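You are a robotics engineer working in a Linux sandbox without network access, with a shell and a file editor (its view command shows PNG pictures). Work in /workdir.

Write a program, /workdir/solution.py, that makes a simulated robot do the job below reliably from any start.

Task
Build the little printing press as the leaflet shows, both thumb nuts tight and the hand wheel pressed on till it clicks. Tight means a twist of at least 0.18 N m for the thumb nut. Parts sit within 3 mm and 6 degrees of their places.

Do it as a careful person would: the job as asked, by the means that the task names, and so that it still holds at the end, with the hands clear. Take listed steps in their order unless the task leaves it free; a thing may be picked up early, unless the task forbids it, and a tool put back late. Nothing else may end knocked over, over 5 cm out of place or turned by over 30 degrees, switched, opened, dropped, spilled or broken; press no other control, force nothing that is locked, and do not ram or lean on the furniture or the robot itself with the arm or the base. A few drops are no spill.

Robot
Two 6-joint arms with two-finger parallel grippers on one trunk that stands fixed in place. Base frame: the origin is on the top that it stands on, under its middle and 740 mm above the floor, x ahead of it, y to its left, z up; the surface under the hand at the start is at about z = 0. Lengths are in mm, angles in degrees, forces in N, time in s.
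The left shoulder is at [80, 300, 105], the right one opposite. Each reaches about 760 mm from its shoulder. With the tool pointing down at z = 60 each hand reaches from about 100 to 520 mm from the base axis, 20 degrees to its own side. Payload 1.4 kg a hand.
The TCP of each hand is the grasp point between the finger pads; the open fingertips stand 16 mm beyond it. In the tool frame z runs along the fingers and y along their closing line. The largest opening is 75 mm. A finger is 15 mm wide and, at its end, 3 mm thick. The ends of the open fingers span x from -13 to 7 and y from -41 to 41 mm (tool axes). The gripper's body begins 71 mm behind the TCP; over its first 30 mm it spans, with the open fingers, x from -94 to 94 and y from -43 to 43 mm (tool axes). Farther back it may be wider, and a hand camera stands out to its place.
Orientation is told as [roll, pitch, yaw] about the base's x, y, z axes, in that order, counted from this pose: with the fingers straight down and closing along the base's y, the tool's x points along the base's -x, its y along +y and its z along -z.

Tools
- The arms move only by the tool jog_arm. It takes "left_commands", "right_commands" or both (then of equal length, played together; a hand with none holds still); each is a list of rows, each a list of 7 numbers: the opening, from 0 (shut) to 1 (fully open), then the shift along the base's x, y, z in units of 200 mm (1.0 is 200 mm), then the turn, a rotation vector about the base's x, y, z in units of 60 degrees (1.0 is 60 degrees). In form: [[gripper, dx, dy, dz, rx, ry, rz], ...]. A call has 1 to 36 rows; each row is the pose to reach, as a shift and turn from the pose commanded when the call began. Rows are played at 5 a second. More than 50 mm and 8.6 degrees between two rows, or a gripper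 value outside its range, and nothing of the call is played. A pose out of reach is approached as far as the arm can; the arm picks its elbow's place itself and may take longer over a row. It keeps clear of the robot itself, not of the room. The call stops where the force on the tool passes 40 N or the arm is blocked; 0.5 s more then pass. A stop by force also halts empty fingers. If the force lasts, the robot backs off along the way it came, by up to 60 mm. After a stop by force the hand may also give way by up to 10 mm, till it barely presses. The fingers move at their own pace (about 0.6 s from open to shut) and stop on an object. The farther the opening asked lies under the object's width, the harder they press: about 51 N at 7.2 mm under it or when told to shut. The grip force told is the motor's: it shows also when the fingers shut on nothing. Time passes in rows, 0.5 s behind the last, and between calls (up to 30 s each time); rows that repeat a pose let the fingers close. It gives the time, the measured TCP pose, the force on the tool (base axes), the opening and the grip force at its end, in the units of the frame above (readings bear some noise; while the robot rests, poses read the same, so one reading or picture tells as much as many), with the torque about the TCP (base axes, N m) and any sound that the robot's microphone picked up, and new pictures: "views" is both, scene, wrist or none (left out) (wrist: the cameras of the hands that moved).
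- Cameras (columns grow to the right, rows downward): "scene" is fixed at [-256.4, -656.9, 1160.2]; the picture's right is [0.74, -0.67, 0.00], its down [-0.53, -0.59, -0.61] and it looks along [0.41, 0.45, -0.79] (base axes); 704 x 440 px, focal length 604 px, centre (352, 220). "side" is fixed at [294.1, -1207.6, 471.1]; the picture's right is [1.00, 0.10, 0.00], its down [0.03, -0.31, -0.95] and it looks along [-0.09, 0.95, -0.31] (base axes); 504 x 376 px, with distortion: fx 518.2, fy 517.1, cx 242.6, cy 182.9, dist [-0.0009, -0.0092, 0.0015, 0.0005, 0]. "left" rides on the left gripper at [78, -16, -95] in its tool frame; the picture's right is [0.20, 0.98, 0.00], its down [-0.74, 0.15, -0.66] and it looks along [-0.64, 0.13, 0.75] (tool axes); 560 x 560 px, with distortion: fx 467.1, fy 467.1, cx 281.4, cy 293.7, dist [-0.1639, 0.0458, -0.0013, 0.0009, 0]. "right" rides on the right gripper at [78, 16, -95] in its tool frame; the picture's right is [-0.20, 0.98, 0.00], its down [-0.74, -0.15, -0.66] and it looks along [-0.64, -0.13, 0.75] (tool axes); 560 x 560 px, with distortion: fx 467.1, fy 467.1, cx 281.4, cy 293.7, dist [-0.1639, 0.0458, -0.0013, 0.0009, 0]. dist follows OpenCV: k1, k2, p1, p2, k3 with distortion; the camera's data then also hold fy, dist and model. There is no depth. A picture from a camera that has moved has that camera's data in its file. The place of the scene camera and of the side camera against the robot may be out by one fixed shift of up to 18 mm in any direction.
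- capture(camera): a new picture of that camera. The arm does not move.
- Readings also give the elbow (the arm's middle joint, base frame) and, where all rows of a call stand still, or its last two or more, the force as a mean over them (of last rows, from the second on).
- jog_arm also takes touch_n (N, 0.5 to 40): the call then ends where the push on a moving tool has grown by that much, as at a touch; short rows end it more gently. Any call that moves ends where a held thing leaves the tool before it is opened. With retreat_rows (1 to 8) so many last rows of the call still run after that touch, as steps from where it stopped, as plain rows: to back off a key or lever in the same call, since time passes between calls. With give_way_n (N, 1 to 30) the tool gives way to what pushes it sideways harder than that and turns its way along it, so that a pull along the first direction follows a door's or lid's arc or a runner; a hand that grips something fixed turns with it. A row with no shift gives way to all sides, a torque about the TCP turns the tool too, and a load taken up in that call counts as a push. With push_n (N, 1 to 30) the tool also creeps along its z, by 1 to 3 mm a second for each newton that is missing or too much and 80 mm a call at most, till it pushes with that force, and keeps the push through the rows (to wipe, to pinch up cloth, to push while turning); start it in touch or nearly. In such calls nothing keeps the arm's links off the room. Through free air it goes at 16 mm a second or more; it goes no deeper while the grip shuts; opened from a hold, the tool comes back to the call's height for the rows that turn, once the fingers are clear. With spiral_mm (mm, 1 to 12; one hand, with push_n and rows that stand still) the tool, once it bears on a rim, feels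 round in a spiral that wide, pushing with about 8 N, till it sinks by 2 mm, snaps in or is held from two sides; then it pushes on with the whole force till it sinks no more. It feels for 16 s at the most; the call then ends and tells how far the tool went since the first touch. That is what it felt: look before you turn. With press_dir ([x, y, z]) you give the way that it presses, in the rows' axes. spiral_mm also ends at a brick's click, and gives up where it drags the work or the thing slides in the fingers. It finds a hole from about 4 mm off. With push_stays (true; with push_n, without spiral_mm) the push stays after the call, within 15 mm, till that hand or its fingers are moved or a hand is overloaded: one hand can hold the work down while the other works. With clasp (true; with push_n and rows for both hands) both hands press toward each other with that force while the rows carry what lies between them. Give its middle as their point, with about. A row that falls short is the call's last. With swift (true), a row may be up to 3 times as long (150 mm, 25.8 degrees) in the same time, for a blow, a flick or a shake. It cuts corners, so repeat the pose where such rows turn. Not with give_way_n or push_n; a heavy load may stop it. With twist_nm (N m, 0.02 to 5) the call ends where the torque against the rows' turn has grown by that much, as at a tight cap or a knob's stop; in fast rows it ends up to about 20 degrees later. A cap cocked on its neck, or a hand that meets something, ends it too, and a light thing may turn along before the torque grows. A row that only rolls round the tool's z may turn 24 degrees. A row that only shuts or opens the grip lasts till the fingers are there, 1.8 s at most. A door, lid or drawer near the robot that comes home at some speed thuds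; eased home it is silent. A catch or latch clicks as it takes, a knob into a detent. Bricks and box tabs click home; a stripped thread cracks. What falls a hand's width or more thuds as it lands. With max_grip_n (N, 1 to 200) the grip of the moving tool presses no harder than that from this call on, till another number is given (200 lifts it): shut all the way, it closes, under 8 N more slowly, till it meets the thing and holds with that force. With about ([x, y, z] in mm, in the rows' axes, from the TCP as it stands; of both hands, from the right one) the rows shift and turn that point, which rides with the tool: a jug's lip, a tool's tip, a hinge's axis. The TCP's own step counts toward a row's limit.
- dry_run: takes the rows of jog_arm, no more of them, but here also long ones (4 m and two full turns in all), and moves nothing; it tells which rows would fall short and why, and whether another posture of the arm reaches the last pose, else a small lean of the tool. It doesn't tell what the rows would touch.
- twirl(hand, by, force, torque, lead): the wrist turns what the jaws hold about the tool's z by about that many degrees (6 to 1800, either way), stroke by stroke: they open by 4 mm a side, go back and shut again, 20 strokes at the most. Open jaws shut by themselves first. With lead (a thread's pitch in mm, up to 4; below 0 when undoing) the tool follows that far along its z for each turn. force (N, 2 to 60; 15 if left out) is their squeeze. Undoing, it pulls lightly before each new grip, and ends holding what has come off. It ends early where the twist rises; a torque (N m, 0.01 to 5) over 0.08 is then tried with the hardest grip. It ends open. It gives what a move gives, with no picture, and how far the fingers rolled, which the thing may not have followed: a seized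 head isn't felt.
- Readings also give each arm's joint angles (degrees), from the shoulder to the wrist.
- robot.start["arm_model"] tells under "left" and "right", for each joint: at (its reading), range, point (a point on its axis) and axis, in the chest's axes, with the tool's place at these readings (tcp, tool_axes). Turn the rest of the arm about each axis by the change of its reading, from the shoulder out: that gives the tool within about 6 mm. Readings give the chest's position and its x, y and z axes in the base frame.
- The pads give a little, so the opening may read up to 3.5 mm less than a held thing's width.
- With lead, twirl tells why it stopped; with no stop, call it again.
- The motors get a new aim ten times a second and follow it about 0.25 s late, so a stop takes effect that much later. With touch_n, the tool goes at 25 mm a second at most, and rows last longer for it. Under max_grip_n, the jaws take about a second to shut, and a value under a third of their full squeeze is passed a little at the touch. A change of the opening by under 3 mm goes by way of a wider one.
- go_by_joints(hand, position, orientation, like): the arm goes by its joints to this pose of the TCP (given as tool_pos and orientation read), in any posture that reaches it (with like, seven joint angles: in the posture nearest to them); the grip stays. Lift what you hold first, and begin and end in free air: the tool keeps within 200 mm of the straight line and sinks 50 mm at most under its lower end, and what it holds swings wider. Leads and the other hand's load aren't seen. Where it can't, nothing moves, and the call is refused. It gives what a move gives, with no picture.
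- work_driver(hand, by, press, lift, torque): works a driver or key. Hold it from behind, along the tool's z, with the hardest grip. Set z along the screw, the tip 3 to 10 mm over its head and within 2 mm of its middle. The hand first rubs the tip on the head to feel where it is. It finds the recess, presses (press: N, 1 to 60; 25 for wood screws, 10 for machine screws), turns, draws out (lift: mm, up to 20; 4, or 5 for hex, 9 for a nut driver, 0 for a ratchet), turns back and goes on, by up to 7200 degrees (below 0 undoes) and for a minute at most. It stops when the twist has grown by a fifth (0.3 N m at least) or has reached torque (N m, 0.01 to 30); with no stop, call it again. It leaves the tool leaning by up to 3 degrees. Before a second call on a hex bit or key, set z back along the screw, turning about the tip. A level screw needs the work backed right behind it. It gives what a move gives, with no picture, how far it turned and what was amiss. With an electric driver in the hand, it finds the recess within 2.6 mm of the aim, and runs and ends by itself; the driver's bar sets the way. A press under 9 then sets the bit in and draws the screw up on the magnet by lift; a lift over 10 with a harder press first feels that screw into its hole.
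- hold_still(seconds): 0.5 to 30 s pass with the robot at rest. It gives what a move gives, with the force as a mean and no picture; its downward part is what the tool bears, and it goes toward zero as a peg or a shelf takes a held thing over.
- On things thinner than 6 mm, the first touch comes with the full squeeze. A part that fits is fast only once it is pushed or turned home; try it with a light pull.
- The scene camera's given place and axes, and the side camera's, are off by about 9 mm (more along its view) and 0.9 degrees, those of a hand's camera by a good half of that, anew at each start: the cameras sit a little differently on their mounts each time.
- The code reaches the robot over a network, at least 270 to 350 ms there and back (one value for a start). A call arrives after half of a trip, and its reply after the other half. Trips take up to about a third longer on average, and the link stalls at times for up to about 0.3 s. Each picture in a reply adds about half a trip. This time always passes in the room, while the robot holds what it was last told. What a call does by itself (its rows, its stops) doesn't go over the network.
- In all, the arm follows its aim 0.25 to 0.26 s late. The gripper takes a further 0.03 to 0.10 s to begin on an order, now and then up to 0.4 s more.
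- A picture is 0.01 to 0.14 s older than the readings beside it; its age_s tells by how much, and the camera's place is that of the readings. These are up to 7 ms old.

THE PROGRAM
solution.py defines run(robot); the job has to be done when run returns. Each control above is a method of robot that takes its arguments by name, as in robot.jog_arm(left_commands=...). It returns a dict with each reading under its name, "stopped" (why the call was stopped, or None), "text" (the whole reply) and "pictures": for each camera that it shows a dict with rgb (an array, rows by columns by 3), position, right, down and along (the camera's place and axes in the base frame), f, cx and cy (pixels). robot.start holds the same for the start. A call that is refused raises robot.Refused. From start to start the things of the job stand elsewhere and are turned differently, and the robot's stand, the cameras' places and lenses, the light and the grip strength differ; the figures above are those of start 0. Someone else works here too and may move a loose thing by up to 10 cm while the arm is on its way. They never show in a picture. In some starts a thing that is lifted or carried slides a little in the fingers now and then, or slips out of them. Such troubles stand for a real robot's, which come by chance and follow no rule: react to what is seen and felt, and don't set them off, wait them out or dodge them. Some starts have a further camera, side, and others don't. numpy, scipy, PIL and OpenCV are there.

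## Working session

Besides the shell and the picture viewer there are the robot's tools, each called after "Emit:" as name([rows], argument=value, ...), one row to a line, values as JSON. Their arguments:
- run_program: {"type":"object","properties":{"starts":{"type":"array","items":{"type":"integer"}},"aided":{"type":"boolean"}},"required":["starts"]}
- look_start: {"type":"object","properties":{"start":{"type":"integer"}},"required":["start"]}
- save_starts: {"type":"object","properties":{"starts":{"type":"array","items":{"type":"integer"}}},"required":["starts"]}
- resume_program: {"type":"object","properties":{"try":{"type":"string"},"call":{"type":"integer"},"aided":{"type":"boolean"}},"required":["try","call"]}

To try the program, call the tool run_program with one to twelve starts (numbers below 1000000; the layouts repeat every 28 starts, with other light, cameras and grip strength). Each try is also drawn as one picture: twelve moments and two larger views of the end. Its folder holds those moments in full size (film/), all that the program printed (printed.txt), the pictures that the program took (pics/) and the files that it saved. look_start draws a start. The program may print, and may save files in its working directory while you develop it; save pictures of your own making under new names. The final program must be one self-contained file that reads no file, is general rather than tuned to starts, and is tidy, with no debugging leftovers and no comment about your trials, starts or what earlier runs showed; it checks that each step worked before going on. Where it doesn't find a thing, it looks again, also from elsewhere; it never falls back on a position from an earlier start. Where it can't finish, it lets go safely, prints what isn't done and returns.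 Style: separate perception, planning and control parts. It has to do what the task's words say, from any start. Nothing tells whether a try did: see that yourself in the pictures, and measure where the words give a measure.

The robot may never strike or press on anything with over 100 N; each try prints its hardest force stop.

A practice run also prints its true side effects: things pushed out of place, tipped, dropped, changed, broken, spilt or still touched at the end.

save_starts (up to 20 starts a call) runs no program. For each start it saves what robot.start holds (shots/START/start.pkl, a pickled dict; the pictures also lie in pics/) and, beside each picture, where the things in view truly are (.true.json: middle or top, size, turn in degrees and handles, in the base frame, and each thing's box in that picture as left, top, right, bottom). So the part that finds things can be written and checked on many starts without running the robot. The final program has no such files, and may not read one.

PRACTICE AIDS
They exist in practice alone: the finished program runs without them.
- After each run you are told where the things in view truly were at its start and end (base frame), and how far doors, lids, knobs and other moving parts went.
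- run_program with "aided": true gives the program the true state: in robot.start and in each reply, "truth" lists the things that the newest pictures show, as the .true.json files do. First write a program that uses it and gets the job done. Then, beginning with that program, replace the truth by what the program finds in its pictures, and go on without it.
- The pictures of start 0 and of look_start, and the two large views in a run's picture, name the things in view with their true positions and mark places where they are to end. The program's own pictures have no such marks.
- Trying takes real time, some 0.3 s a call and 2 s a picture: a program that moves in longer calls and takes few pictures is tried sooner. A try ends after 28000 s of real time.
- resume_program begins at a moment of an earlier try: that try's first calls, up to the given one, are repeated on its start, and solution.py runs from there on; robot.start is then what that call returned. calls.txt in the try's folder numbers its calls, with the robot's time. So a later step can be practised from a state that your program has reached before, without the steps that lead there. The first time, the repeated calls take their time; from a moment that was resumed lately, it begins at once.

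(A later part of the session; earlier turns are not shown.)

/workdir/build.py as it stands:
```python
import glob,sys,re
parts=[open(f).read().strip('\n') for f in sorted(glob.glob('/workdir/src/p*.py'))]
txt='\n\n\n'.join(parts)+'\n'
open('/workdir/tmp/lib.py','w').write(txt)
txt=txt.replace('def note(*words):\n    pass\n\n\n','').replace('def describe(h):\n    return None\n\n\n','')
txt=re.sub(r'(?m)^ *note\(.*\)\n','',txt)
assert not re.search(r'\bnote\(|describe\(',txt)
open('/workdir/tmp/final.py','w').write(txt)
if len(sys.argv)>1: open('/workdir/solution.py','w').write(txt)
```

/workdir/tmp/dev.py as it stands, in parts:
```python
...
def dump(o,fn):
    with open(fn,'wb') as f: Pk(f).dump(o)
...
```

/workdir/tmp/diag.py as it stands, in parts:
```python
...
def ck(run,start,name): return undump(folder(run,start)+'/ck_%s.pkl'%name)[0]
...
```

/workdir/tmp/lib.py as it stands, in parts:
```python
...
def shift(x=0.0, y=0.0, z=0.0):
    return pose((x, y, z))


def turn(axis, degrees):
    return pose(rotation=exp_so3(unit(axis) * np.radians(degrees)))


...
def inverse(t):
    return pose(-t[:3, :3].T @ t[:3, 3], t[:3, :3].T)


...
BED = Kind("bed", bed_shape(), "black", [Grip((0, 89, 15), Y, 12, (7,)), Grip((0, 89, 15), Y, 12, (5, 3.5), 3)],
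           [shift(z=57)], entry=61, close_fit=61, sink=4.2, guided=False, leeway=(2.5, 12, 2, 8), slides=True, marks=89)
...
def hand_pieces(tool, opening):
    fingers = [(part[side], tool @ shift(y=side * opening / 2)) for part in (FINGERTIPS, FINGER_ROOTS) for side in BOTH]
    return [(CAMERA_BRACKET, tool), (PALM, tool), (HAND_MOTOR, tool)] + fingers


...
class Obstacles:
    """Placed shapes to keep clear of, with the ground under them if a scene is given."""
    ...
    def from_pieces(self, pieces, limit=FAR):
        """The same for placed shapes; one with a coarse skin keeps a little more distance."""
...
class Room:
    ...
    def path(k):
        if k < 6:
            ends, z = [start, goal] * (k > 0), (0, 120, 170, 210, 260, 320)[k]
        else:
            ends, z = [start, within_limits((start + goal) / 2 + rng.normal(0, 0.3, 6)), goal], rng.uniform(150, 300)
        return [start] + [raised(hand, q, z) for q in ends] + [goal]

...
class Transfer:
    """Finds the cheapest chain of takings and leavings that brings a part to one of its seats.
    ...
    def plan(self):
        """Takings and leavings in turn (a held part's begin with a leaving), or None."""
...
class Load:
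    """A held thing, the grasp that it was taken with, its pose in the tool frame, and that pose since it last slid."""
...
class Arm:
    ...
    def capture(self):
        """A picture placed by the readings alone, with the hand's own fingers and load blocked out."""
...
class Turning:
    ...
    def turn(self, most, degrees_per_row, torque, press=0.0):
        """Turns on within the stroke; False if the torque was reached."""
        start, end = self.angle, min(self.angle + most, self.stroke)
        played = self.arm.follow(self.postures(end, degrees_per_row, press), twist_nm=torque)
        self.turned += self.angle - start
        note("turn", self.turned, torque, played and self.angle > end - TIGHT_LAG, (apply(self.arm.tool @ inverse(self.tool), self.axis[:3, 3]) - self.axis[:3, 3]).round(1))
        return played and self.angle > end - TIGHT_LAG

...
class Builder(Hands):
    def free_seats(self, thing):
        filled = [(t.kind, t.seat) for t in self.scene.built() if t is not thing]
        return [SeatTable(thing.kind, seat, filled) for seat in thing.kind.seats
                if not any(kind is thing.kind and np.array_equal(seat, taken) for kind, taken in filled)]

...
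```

```bash
cd /workdir && python3 build.py x && cmp solution.py tmp/solution_037.py; for s in 224 252; do echo == $s; grep -E '!!|CRASH|PRINT|NOWAY|END' runs/038_start$s/dev.txt | cut -c1-260; sed -n '/BEGIN bed0/,/DONE bed0/p' runs/038_start$s/dev.txt | cut -c1-200; done
```

```text
== 224
[159 132/424s]   !! the steel roller has slid too far in the fingers
[159 132/424s] PRINT Setback with the steel roller: the steel roller has slid too far in the fingers.
[844 273/2715s] PRINT The press is built.
[846 273/2718s] END brass[-1.0,0.0,0.5]/0/0 white[0.0,0.0,-0.5]/0/0 brass[-1.0,0.0,0.5]/0/0 white[0.0,1.0,-0.5]/0/0 steel[-2.0,0.0,0.0]/0/90 black[0.0,0.0,0.0]/-1/90 bed[-1.0,0.0,0.2]/0/0 felt [1.0,1.0,0.2]/0/0 bridg[-1.0,1.0,0.1]/0/0 thumb[0.0,0.0,0.2]/0/0 th
[193 137/476s] BEGIN bed0
[197 138/483s]  p63 examine bed 2 0.77 616 [ 0.7  0.1 -2.2  3.   0.1  0.1]
[197 138/483s]  p63 plan ['l tcp[292. 341.  37.] lean7 w12 q[ 22.  -9. 132.  56.  -9. -73.] g[-2. 89. 24.]', 'l tcp[334. 146.  87.] lean8 w12 q[-27.   4. 108.  62.  -4. -30.] g[-2. 89. 24.]']
[200 138/487s]  p64 pregrasp 0.65 199 [-0.4  2.1 -0.6 -1.4 -0.4 -0.1]
[205 139/492s]  p64 closed 11.9 12 [ 0.8 -0.2  0.8  0.1 -0.1 -0.3]
[208 139/501s]  p65 in hand 0.75 146 [-3.7  1.7  4.3 -1.8 -9.8 -0.4] 11.9
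[208 139/501s]  p65 plan ['l tcp[335. 146.  89.] lean3 w12 q[-24.  12. 100.  71.   2. -26.] g[-1. 88. 26.]']
[210 140/509s]  p66 in hand 0.62 148 [-0.2  0.1 -0.1 -0.3 -0.7 -0.1] 11.9
[210 140/509s]  p66 frame 0.7 126 [-0.2 -0.1  0.2 -0.  -0.  -0. ]
[214 140/515s]  p67 in hand 0.79 144 [ 0.3 -0.1 -2.5 -1.7 -3.3 -0.3] 11.9
[214 140/515s]  p67 frame 0.67 162 [-0.1 -0.2 -0.1  0.1 -0.1 -0.2]
[220 141/528s]  p67 tap [0. 0. 0.] 3.1 -7.1 [-0.8 -4.4  0. ]
[227 141/543s]  p68 in hand 0.62 117 [-3.4 -0.1 -1.1 -1.2  3.1 -1. ] 11.9
[227 142/544s]  p68 frame 0.71 174 [-0.1 -0.1 -0.4  0.  -0.1 -0.2]
[233 142/558s]  p68 set [0. 0. 0.] 3.49 [-4.   3.7  0. ]
[240 142/573s]  p68 set [ 2.4 -2.2  0. ] 3.0 [-3.4  2.9  0. ]
[247 142/587s]  p68 set [ 2.5 -2.5  0. ] 3.11 [-2.8  2.8  0. ]
[247 142/587s]  p68 release 3.11 [-2.8  2.8  0. ]
[255 147/605s]  p70 examine bed 2 0.6 524 [   0.2   -6.3   -0.1   -0.1   -0.  -178.4]
[255 147/605s]  p70 sits [-0.1  6.3 -0.1] 1.62
[259 152/617s]  p72 examine bed 2 0.68 483 [   0.     0.5    0.2   -0.2   -0.2 -179.9]
[259 152/617s]  p72 review bed [-0.1  5.8  0.1] 1.74
[259 152/617s]  p72 nudge l tcp[331. 140.  89.] lean7 w12 q[-28.   4. 107.  63.  -4. -32.] g[-3. 89. 26.]
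[262 153/622s]  p73 frame 0.76 267 [-0.4  0.3 -0.2  0.1 -0.  -0.1]
[267 153/627s]  p73 closed 11.5 12 [-0.1 -0.3 -1.1  0.1 -0.1 -0.3]
[267 153/627s]  p73 slide [0.3 6.1] -1.39
[271 153/634s]  p73 slid [-0.1  0.5 -0.1]
[279 158/650s]  p75 examine bed 2 0.62 552 [  0.6  -1.1  -0.3  -0.1   0.1 179.9]
[279 158/650s]  p75 review bed [ 0.4  2.2 -0. ] 0.43
[279 158/650s]  p75 nudge l tcp[334. 144.  89.] lean7 w12 q[-28.   5. 107.  63.  -4. -29.] g[-3. 89. 26.]
[282 158/656s]  p76 frame 0.8 242 [ 0.   0.2 -0.1  0.   0.   0. ]
[286 158/660s]  p76 closed 11.3 12 [ 0.1 -0.  -0.   0.2  0.1  0. ]
[286 158/660s]  p76 slide [0.4 2.2] 0.43
[293 158/669s]  p76 slid [-0.1 -0.2 -0.1]
[301 164/685s]  p78 examine bed 2 0.61 549 [  0.4  -0.8   0.4   0.3  -0.  179.8]
[301 164/685s]  p78 review bed [-0.5  0.1 -0. ] 0.56
[301 164/685s] DONE bed0 [0. 0. 0.] rss 408
== 252
[914 326/2852s] PRINT The press is built.
[917 326/2858s] END brass[0.0,0.0,0.5]/0/0 white[1.0,0.0,-0.5]/0/0 brass[0.0,0.0,0.5]/0/0 white[1.0,0.0,-0.5]/0/0 steel[-1.0,0.0,0.0]/0/90 black[1.0,1.0,0.0]/-1/90 bed[1.0,1.0,0.2]/0/0 felt [1.0,2.0,0.2]/0/0 bridg[0.0,0.0,0.1]/0/0 thumb[0.0,0.0,0.2]/0/0 thumb[
[275 193/645s] BEGIN bed0
[279 194/651s]  p90 examine bed 2 0.81 627 [ 0.2  0.1 -0.7  1.3 -0.1 -0.1]
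[279 195/651s]  p90 plan ['l tcp[242. 341.  38.] lean7 w12 q[ 21.  -9. 132.  56.  -9. -73.] g[-2. 89. 24.]', 'l tcp[284. 146.  87.] lean8 w12 q[-27.   5. 108.  62.  -4. -30.] g[-2. 89. 24.]']
[282 195/656s]  p91 pregrasp 0.71 189 [ 0.1  1.8 -0.3 -2.2 -0.2 -0.1]
[287 195/661s]  p91 closed 11.6 12 [ 0.   0.   0.2 -0.1  0.1  0.1]
[290 195/666s]  p92 in hand 0.78 132 [ 2.   0.  -0.8 -0.3 -2.5 -0.1] 11.6
[290 195/666s]  p92 plan ['l tcp[287. 147.  86.] lean5 w12 q[-26.   7. 105.  64.  -3. -29.] g[ 1. 89. 23.]']
[292 196/673s]  p93 in hand 0.78 132 [ 0.4 -0.2 -0.8  0.2  0.6  0. ] 11.6
[292 196/673s]  p93 frame 0.72 126 [ 0.1 -0.3 -0.1 -0.1  0.   0.1]
[297 197/679s]  p94 in hand 0.78 132 [-0.   0.   0.1 -0.1  0.  -0. ] 11.6
[297 197/679s]  p94 frame 0.74 142 [ 0.2 -0.3  0.1 -0.   0.1  0.3]
[300 197/684s]  p94 tap [0. 0. 0.] 3.0 -7.7 [ 0.3 -3.6  0. ]
[303 198/688s]  p95 in hand 0.78 121 [-0.1  0.1  0.4 -0.2 -0.1 -0. ] 11.6
[303 198/688s]  p95 frame 0.8 139 [-0.1 -0.2  0.1  0.  -0.   0.1]
[309 198/694s]  p95 set [0. 0. 0.] 0.49 [0.1 0.5 0. ]
[309 198/694s]  p95 release 0.49 [0.1 0.5 0. ]
[317 202/710s]  p97 examine bed 2 0.7 509 [ -0.5  -0.7   0.1   0.5   0.1 179.7]
[317 202/710s]  p97 sits [0.5 0.7 0.1] 0.43
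[317 202/710s] DONE bed0 [1. 1. 0.] rss 430
```

```bash
cd /workdir && cat src/p70_arm.py && cat tmp/dev.py
```

```text
# =============================================================================
# CONTROL: one arm
# =============================================================================

ROW_UNITS = np.r_[[200.0] * 3, [np.pi / 3] * 3]
ROWS_PER_CALL = 36
MOST_BIAS = np.radians(3.5)


class Setback(Exception):
    """A step went wrong in a way that a new attempt may mend."""


@dataclass
class Load:
    """A held thing, the grasp that it was taken with, its pose in the tool frame, and that pose since it last slid."""
    thing: Thing
    grasp: Grasp
    pose: np.ndarray
    anchor: np.ndarray


def timed(hand, path, speed):
    """One posture per row along a path, with a soft start and end; speed 1 is near the rows' limit."""
    steps = resample(hand, path, 8.0)[0]
    tools = [forward(hand, q) for q in steps]
    effort = np.cumsum([0] + [max(d / 40, a / 6.8, 1e-6) for d, a in map(gap, tools, tools[1:])]) / speed
    count = int(effort[-1]) + 1
    pace = np.convolve(np.ones(count), [0.5, 1, 1, 0.5, 0.15])
    return np.array([np.interp(np.cumsum(pace) / pace.sum() * effort[-1], effort, joint) for joint in steps.T]).T


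class Arm:
    """Moves one arm in world coordinates and takes its pictures.

    The joints are soft, so the arm tells apart where it is (q), where it is meant to be (rest)
    and what the motors were told (sent), which is rest with a bias against friction and load.
    """

    def __init__(self, robot, hand):
        self.robot, self.hand, self.other, self.load = robot, hand, None, None
        self.calibration = Calibration(hand, camera_mount(robot.start, hand))
        self.q = self.rest = self.sent = backward(hand, read_pose(robot.start, hand))
        self.bias, self.play, self.grip = np.zeros(6), np.zeros(6), 1.0
        self.parking = np.radians([20 * SIDES[hand], -35, 105, 70, 0, 0])
        self.lens, self.heard = Picture(robot.start["pictures"][hand]), []
        self.lens.block(finger_pieces(read_pose(robot.start, hand), MAX_OPENING), 8)
        self.read(robot.start)

    @property
    def tool(self):
        return self.calibration.tool(self.q, self.play)

    @property
    def aim(self):
        return self.calibration.tool(self.rest)

    @property
    def foot(self):
        return self.calibration.base @ pose(arm_base(self.hand))

    @property
    def parked(self):
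        return np.abs(self.q - self.parking).max() < 0.1

    @property
    def holding(self):
        return self.load is not None and self.opening > 2

    @property
    def clicked(self):
        return any("snap" in sound or "click" in sound for sound in self.heard)

    @property
    def carried(self):
        return self.load and (self.load.thing.kind.shape, self.load.pose)

    def read(self, reply):
        q = backward(self.hand, read_pose(reply, self.hand))
        self.q, self.play = q, np.clip(self.play + (q - self.q) / JOINT_PLAY, -1, 1)
        self.opening = reply[self.hand + "_opening"]

    def jog(self, rows, **options):
        reply = self.robot.jog_arm(**{self.hand + "_commands": rows}, **options)
        self.read(reply)
        self.other.read(reply)
        self.heard += [reply["heard"]] if "heard" in reply else []
        return reply

    def follow(self, postures, grips=None, **options):
        """Plays one row for each posture; False if a twist that was asked for ended it."""
        postures, grips = list(postures), list(grips or [self.grip] * len(postures))
        while postures:
            origin, rows = forward(self.hand, self.sent), []
            while postures and len(rows) < ROWS_PER_CALL and (not rows or np.linalg.norm(rows[-1][4:]) < 2.6):
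                self.rest, self.grip = postures.pop(0), grips.pop(0)
                self.sent = within_limits(self.rest + self.bias, 0.2)
                rows.append([self.grip, *(difference(origin, forward(self.hand, self.sent)) / ROW_UNITS).tolist()])
            try:
                reply = self.jog(rows, **options)
            except self.robot.Refused as refusal:
                self.sent = backward(self.hand, origin)
                self.rest = self.sent - self.bias
                raise Setback(f"the {self.hand} arm's move was refused: {refusal}")
            trouble = reply["stopped"] or next((key for key in reply if "out of reach" in key), None)
            if trouble:
                if "out of reach" in trouble and joint_margin(self.q) < 0:
                    self.unjam(reply[self.hand + "_joint angles"])
                self.rest = self.sent = self.q      # after a stop the robot commands about the pose that it measures
                if "twist_nm" in options and "torque" in trouble:
                    return False
                self.bias = np.zeros(6)
                raise Setback(f"the {self.hand} arm stopped: {trouble}")
        return True

    def unjam(self, joint_angles):
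        """Brings back a joint that a knock has pushed past its end, from where no row can be played."""
        tool = shift(z=8) @ forward(self.hand, within_limits(self.q, 2.0))
        angles = Rotation.from_matrix(tool[:3, :3] @ TOOL_DOWN).as_euler("xyz", degrees=True)
        with suppress(self.robot.Refused):
            self.read(self.robot.go_by_joints(hand=self.hand, position=tool[:3, 3].tolist(),
                                              orientation=angles.tolist(), like=list(joint_angles)))

    def travel(self, path, speed=1.0):
        """Follows a path through free air. An empty hand that ends far off shows what the motors were truly told."""
        if not self.load:
            self.rest, self.bias = self.sent, np.zeros(6)
        self.follow(timed(self.hand, [self.rest, *path[1:]], speed))
        distance, angle = gap(self.tool, self.aim)
        if not self.load and (distance > 5.5 or angle > 1.0):
            self.rest = self.sent = self.sent + 0.6 * (self.q - self.sent)

    def postures_along(self, tools):
        """Postures on straight lines from the present aim through these tool poses."""
        path, before = [self.rest], self.aim
        for tool in tools:
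            distance, angle = gap(before, tool)
            count = int((distance + 2 * angle) / 10) + 1
            path += [self.calibration.joints(between(before, tool, k / count)) for k in range(1, count + 1)]
            before = tool
        if np.isnan(path).any():
            raise Setback(f"the {self.hand} arm is too short for a move")
        return [self.rest] + [within_limits(q, 0.3) for q in path[1:]]

    def line(self, *tools, speed=0.25, **options):
        return self.follow(timed(self.hand, self.postures_along(tools), speed), **options)

    def draw(self, way):
        """Moves straight on from where the tool is, as far as the arm reaches; the tool leans if it has to."""
        postures = [within_reach(self, pose(way * share) @ self.tool) for share in (0.25, 0.5, 0.75, 1)]
        self.line(self.tool, *[self.calibration.tool(q) for q in postures if not np.isnan(q).any()])

    def creep(self, direction, distance):
        """Draws harder by small steps until the readings show that the tool has come this far against friction."""
        start = self.tool
        for _ in range(12):
            short = distance - (self.tool - start)[:3, 3] @ direction
            if short < 0.3:
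                break
            self.line(pose(np.clip(short, 1.0, 2.0) * direction) @ self.aim, speed=0.1)

    def compliance(self, point, direction):
        """How far a point of the tool gives way to each newton along a direction."""
        give = self.push(point, direction)
        return 1000 * float(give @ (STIFFNESS * give))

    def miss(self, point):
        return apply(self.aim, point) - apply(self.tool, point)

    def change_bias(self, bias, rows):
        change, self.bias = bias - self.bias, bias
        self.follow([self.rest - change * share for share in np.linspace(1, 0, rows + 1)[1:]])

    def settle(self, tolerance=0.8, point=(0, 0, 10), run_up=None):
        """Corrects the pose until the readings show a point of the tool within the tolerance, unless it is held up.

        With a run-up, each correction comes in from that side, so that friction holds the joints as it will further on.
        """
        old_bias, first = self.bias, self.miss(point)
        gain, last = 0.85, first
        for _ in range(4):
            miss = self.miss(point)
            distance = np.linalg.norm(miss)
            if distance < tolerance and gap(self.tool, self.aim)[1] < max(0.6, tolerance):
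                return
            gain, last = 0.6 if distance < 2.5 or miss @ last < 0 else gain, miss
            bias = np.clip(self.bias + gain * (self.rest - self.q), -MOST_BIAS, MOST_BIAS)
            if run_up is None:
                self.change_bias(bias, 1 + min(int(distance / 2), 3))
            else:
                self.bias = bias
                self.line(pose(run_up) @ self.aim, self.aim)
        if self.miss(point) @ first > np.linalg.norm(first) * max(3.5, 0.7 * np.linalg.norm(first)):
            self.change_bias(old_bias, 4)

    def push(self, point, force):
        """The change of the joints' aims that makes a point of the tool press with a force."""
        return thrust(self.calibration.links(self.rest), apply(self.aim, point), force)

    def press(self, tool, point, force, speed=0.1):
        """Moves straight to a pose and presses on from there with a force at a point of the tool."""
        straight = self.postures_along([tool])
        self.follow(timed(self.hand, straight + [straight[-1] + self.push(point, force)], speed))

    def set_opening(self, opening):
        self.grip = float(np.clip(opening / MAX_OPENING, 0, 1))
        for _ in range(2):
            if not self.jog([[self.grip, 0, 0, 0, 0, 0, 0]] * 3)["stopped"]:
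                return
            self.rest, self.sent, self.bias = self.q, self.q, np.zeros(6)

    def capture(self):
        """A picture placed by the readings alone, with the hand's own fingers and load blocked out."""
        picture = Picture(self.robot.capture(camera=self.hand)["pictures"][self.hand])
        picture.pose = self.tool @ self.calibration.mount
        picture.held = finger_pieces(np.eye(4), self.opening) + ([self.carried] if self.load else [])
        picture.block([(shape, self.tool @ t) for shape, t in picture.held], 8)
        picture.q, picture.play, picture.other_q = self.q, self.play, self.other.q
        picture.sighting = self.calibration.sight(picture, self.q, self.play)
        self.place(picture)
        return picture

    def look(self):
        """A picture placed by the readings and the grid."""
        picture = self.capture()
        if picture.sighting is not None:
            self.calibration.learn(picture.sighting)
        self.place(picture)
        return picture

    def place(self, picture):
        picture.pose = self.calibration.best_pose(picture.q, picture.play, picture.sighting)
        picture.tool = picture.pose @ inverse(self.calibration.mount)
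        own = arm_pieces(self, picture.q)
        body = own[:2] + own[-1:] + arm_pieces(self.other, picture.other_q) + [(MAST, self.calibration.base)]
        picture.robot = ([(shape, picture.tool @ t, 1.0) for shape, t in picture.held]
                         + [(shape, t, 0.0) for shape, t in body if picture.meets(shape, t)])
        picture.occluders, picture.grey = picture.robot, self.lens.grey
"""Development harness: recording proxy, checkpoints, truth seeding."""
import sys,pickle,time,copyreg,os,traceback; sys.path.insert(0,'/workdir/tmp')
import lib
from tru import *
KINDS={k.name:k for k in STOCK}
def get_kind(n): return KINDS[n]
copyreg.pickle(Kind,lambda k:(get_kind,(k.name,)))
SHAPES={k.name:k.shape for k in STOCK}; SHAPES.update(mast=MAST,palm=PALM,back=CAMERA_BRACKET,motor=HAND_MOTOR,foot=ARM_FOOT)
for d,n in ((FINGERS,'f'),(FINGERTIPS,'t'),(FINGER_ROOTS,'r'),(ARM_LINKS,'l')):
    for k,v in d.items(): SHAPES[n+str(k)]=v
SID={id(v):k for k,v in SHAPES.items()}
class Pk(pickle.Pickler):
    def persistent_id(s,o):
        if isinstance(o,Rec): return 'robot'
        if isinstance(o,Shape): return SID.get(id(o))
class Un(pickle.Unpickler):
    robot=None
    def persistent_load(s,k): return s.robot if k=='robot' else SHAPES[k]
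def _ss(s,d):
    s.__dict__.update(d); s.middle=(s.low+s.high)/2; s.radius=float(np.linalg.norm(s.corners-s.middle,axis=1).max())
Shape.__setstate__=_ss
def dump(o,fn):
    with open(fn,'wb') as f: Pk(f).dump(o)
def _bs(s,d):
    s.__dict__.update(d); s.__dict__.setdefault("failures",[])
Builder.__setstate__=_bs
def undump(fn,robot=None):
    with open(fn,'rb') as f: u=Un(f); u.robot=robot; return u.load()
class Rec:
    def __init__(s,r): s.r=r; s.start=r.start; s.Refused=r.Refused; s.n=0; s.log=[]; s.truth=r.start.get('truth'); s.last=None
    def __getattr__(s,name):
        f=getattr(s.r,name)
        def call(**k):
            s.n+=1
            if time.time()-T0>LIMIT[0] and not (name=='capture' and k.get('camera')=='scene'): raise TimeoutError('dev limit')
            rep=f(**k); s.last=rep
            if 'truth' in rep: s.truth=rep['truth']
            s.log.append((s.n,name,k,{a:b for a,b in rep.items() if a!='pictures'}))
            return rep
        return call
T0=time.time(); LIMIT=[9000]
def say(*a):
    with open('dev.txt','a') as f: print('[%d %.0f/%.0fs]'%(R.n if R else 0,time.process_time(),time.time()-T0),*a,file=f)
R=None; PICS=[]
def hook_pictures():
    place=Arm.place
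    def place2(s,p):
        place(s,p)
        if not hasattr(p,'num'): p.num=len(PICS); p.hand=s.hand; p.call=R.n; p.truth=R.truth; PICS.append(None); keep.append(p)
    Arm.place=place2
keep=[]
def flush():
    os.makedirs('P',exist_ok=True)
    while keep:
        p=keep.pop(0); d=dict(p.__dict__); d['rgb']=cv2.imencode('.png',p.rgb)[1]; d['blocked']=cv2.imencode('.png',p.blocked.astype(np.uint8))[1]
        dump(d,'P/%03d.pkl'%p.num)
def folder(run,start=None):
    import glob
    return glob.glob('/workdir/runs/%03d_start%s'%(run,'*' if start is None else start))[0]
def getpic(run,n,start=None):
    d=undump(folder(run,start)+'/P/%03d.pkl'%n); p=Picture.__new__(Picture); p.__dict__.update(d)
    p.rgb=cv2.imdecode(d['rgb'],1); p.blocked=cv2.imdecode(d['blocked'],0)>0; return p
def begin(robot):
    global R
    R=Rec(robot); hook_pictures(); return R
def finish():
    flush(); pickle.dump(R.log,open('log.pkl','wb'))
def checkpoint(b,name):
    flush(); dump((b,R.n,len(PICS)),'ck_%s.pkl'%name); say('CK',name,'call',R.n)
def restore(run,name):
    b,R.n,n=undump(folder(run,int(os.getcwd().split('start')[-1]))+'/ck_%s.pkl'%name,R); PICS.extend([None]*n); return b
def truth_to_world(cal,st):
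    B=board_pose(st['truth'])@shift(15.3,0,0)
    t=read_pose(st,cal.hand); d=cal.tool(backward(cal.hand,t))[:3,3]-apply(inverse(B),t[:3,3])
    return shift(*np.round(d[:2]/50)*50)@inverse(B)
def err(b,thing,tr=None):
    """error of a thing against the newest truth (in the thing's true axes)"""
    ts=[t for t in truth_things(tr or R.truth,b.W) if t.kind is thing.kind]
    if not ts: return None
    t=min(ts,key=lambda t:np.linalg.norm(t.middle-thing.middle))
    return np.r_[thing.middle-t.middle,gap(thing.kind.nearest(thing.pose,t.pose),t.pose)[1]].round(1)
def seeded(b):
    b.W=truth_to_world(b.arms[0].calibration,R.start); n=int(os.getcwd().split('start')[-1])%28
    tr=pickle.load(open('/workdir/tmp/T.pkl','rb'))[n]; seed(b.scene,tr,b.W)
lib.note=lambda *a: say(' ',*[round(x,2) if isinstance(x,float) else x for x in a])
lib.describe=rel
lib.print=lambda *a: say('PRINT',*a)
def _sb(s,*a): say('  !!',*a)
Setback.__init__=_sb
def seat_err(b,th):
    f=[t for t in truth_things(R.truth) if t.kind is FRAME]; ts=[t for t in truth_things(R.truth) if t.kind is th.kind]
    if not f or not ts: return None
    return min(((apply(inverse(f[0].pose),t.middle)-apply(th.seat,th.kind.middle)).round(1) for t in ts),key=np.linalg.norm)
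def relocate(b,th):
    for _ in range(3):
        if b.locate(th): return True
        ts=[t for t in truth_things(R.truth,b.W) if t.kind is th.kind]
        say('reseed'); 
        if ts: th.pose=min(ts,key=lambda t:np.linalg.norm(t.middle-th.middle)).pose
    return False
```

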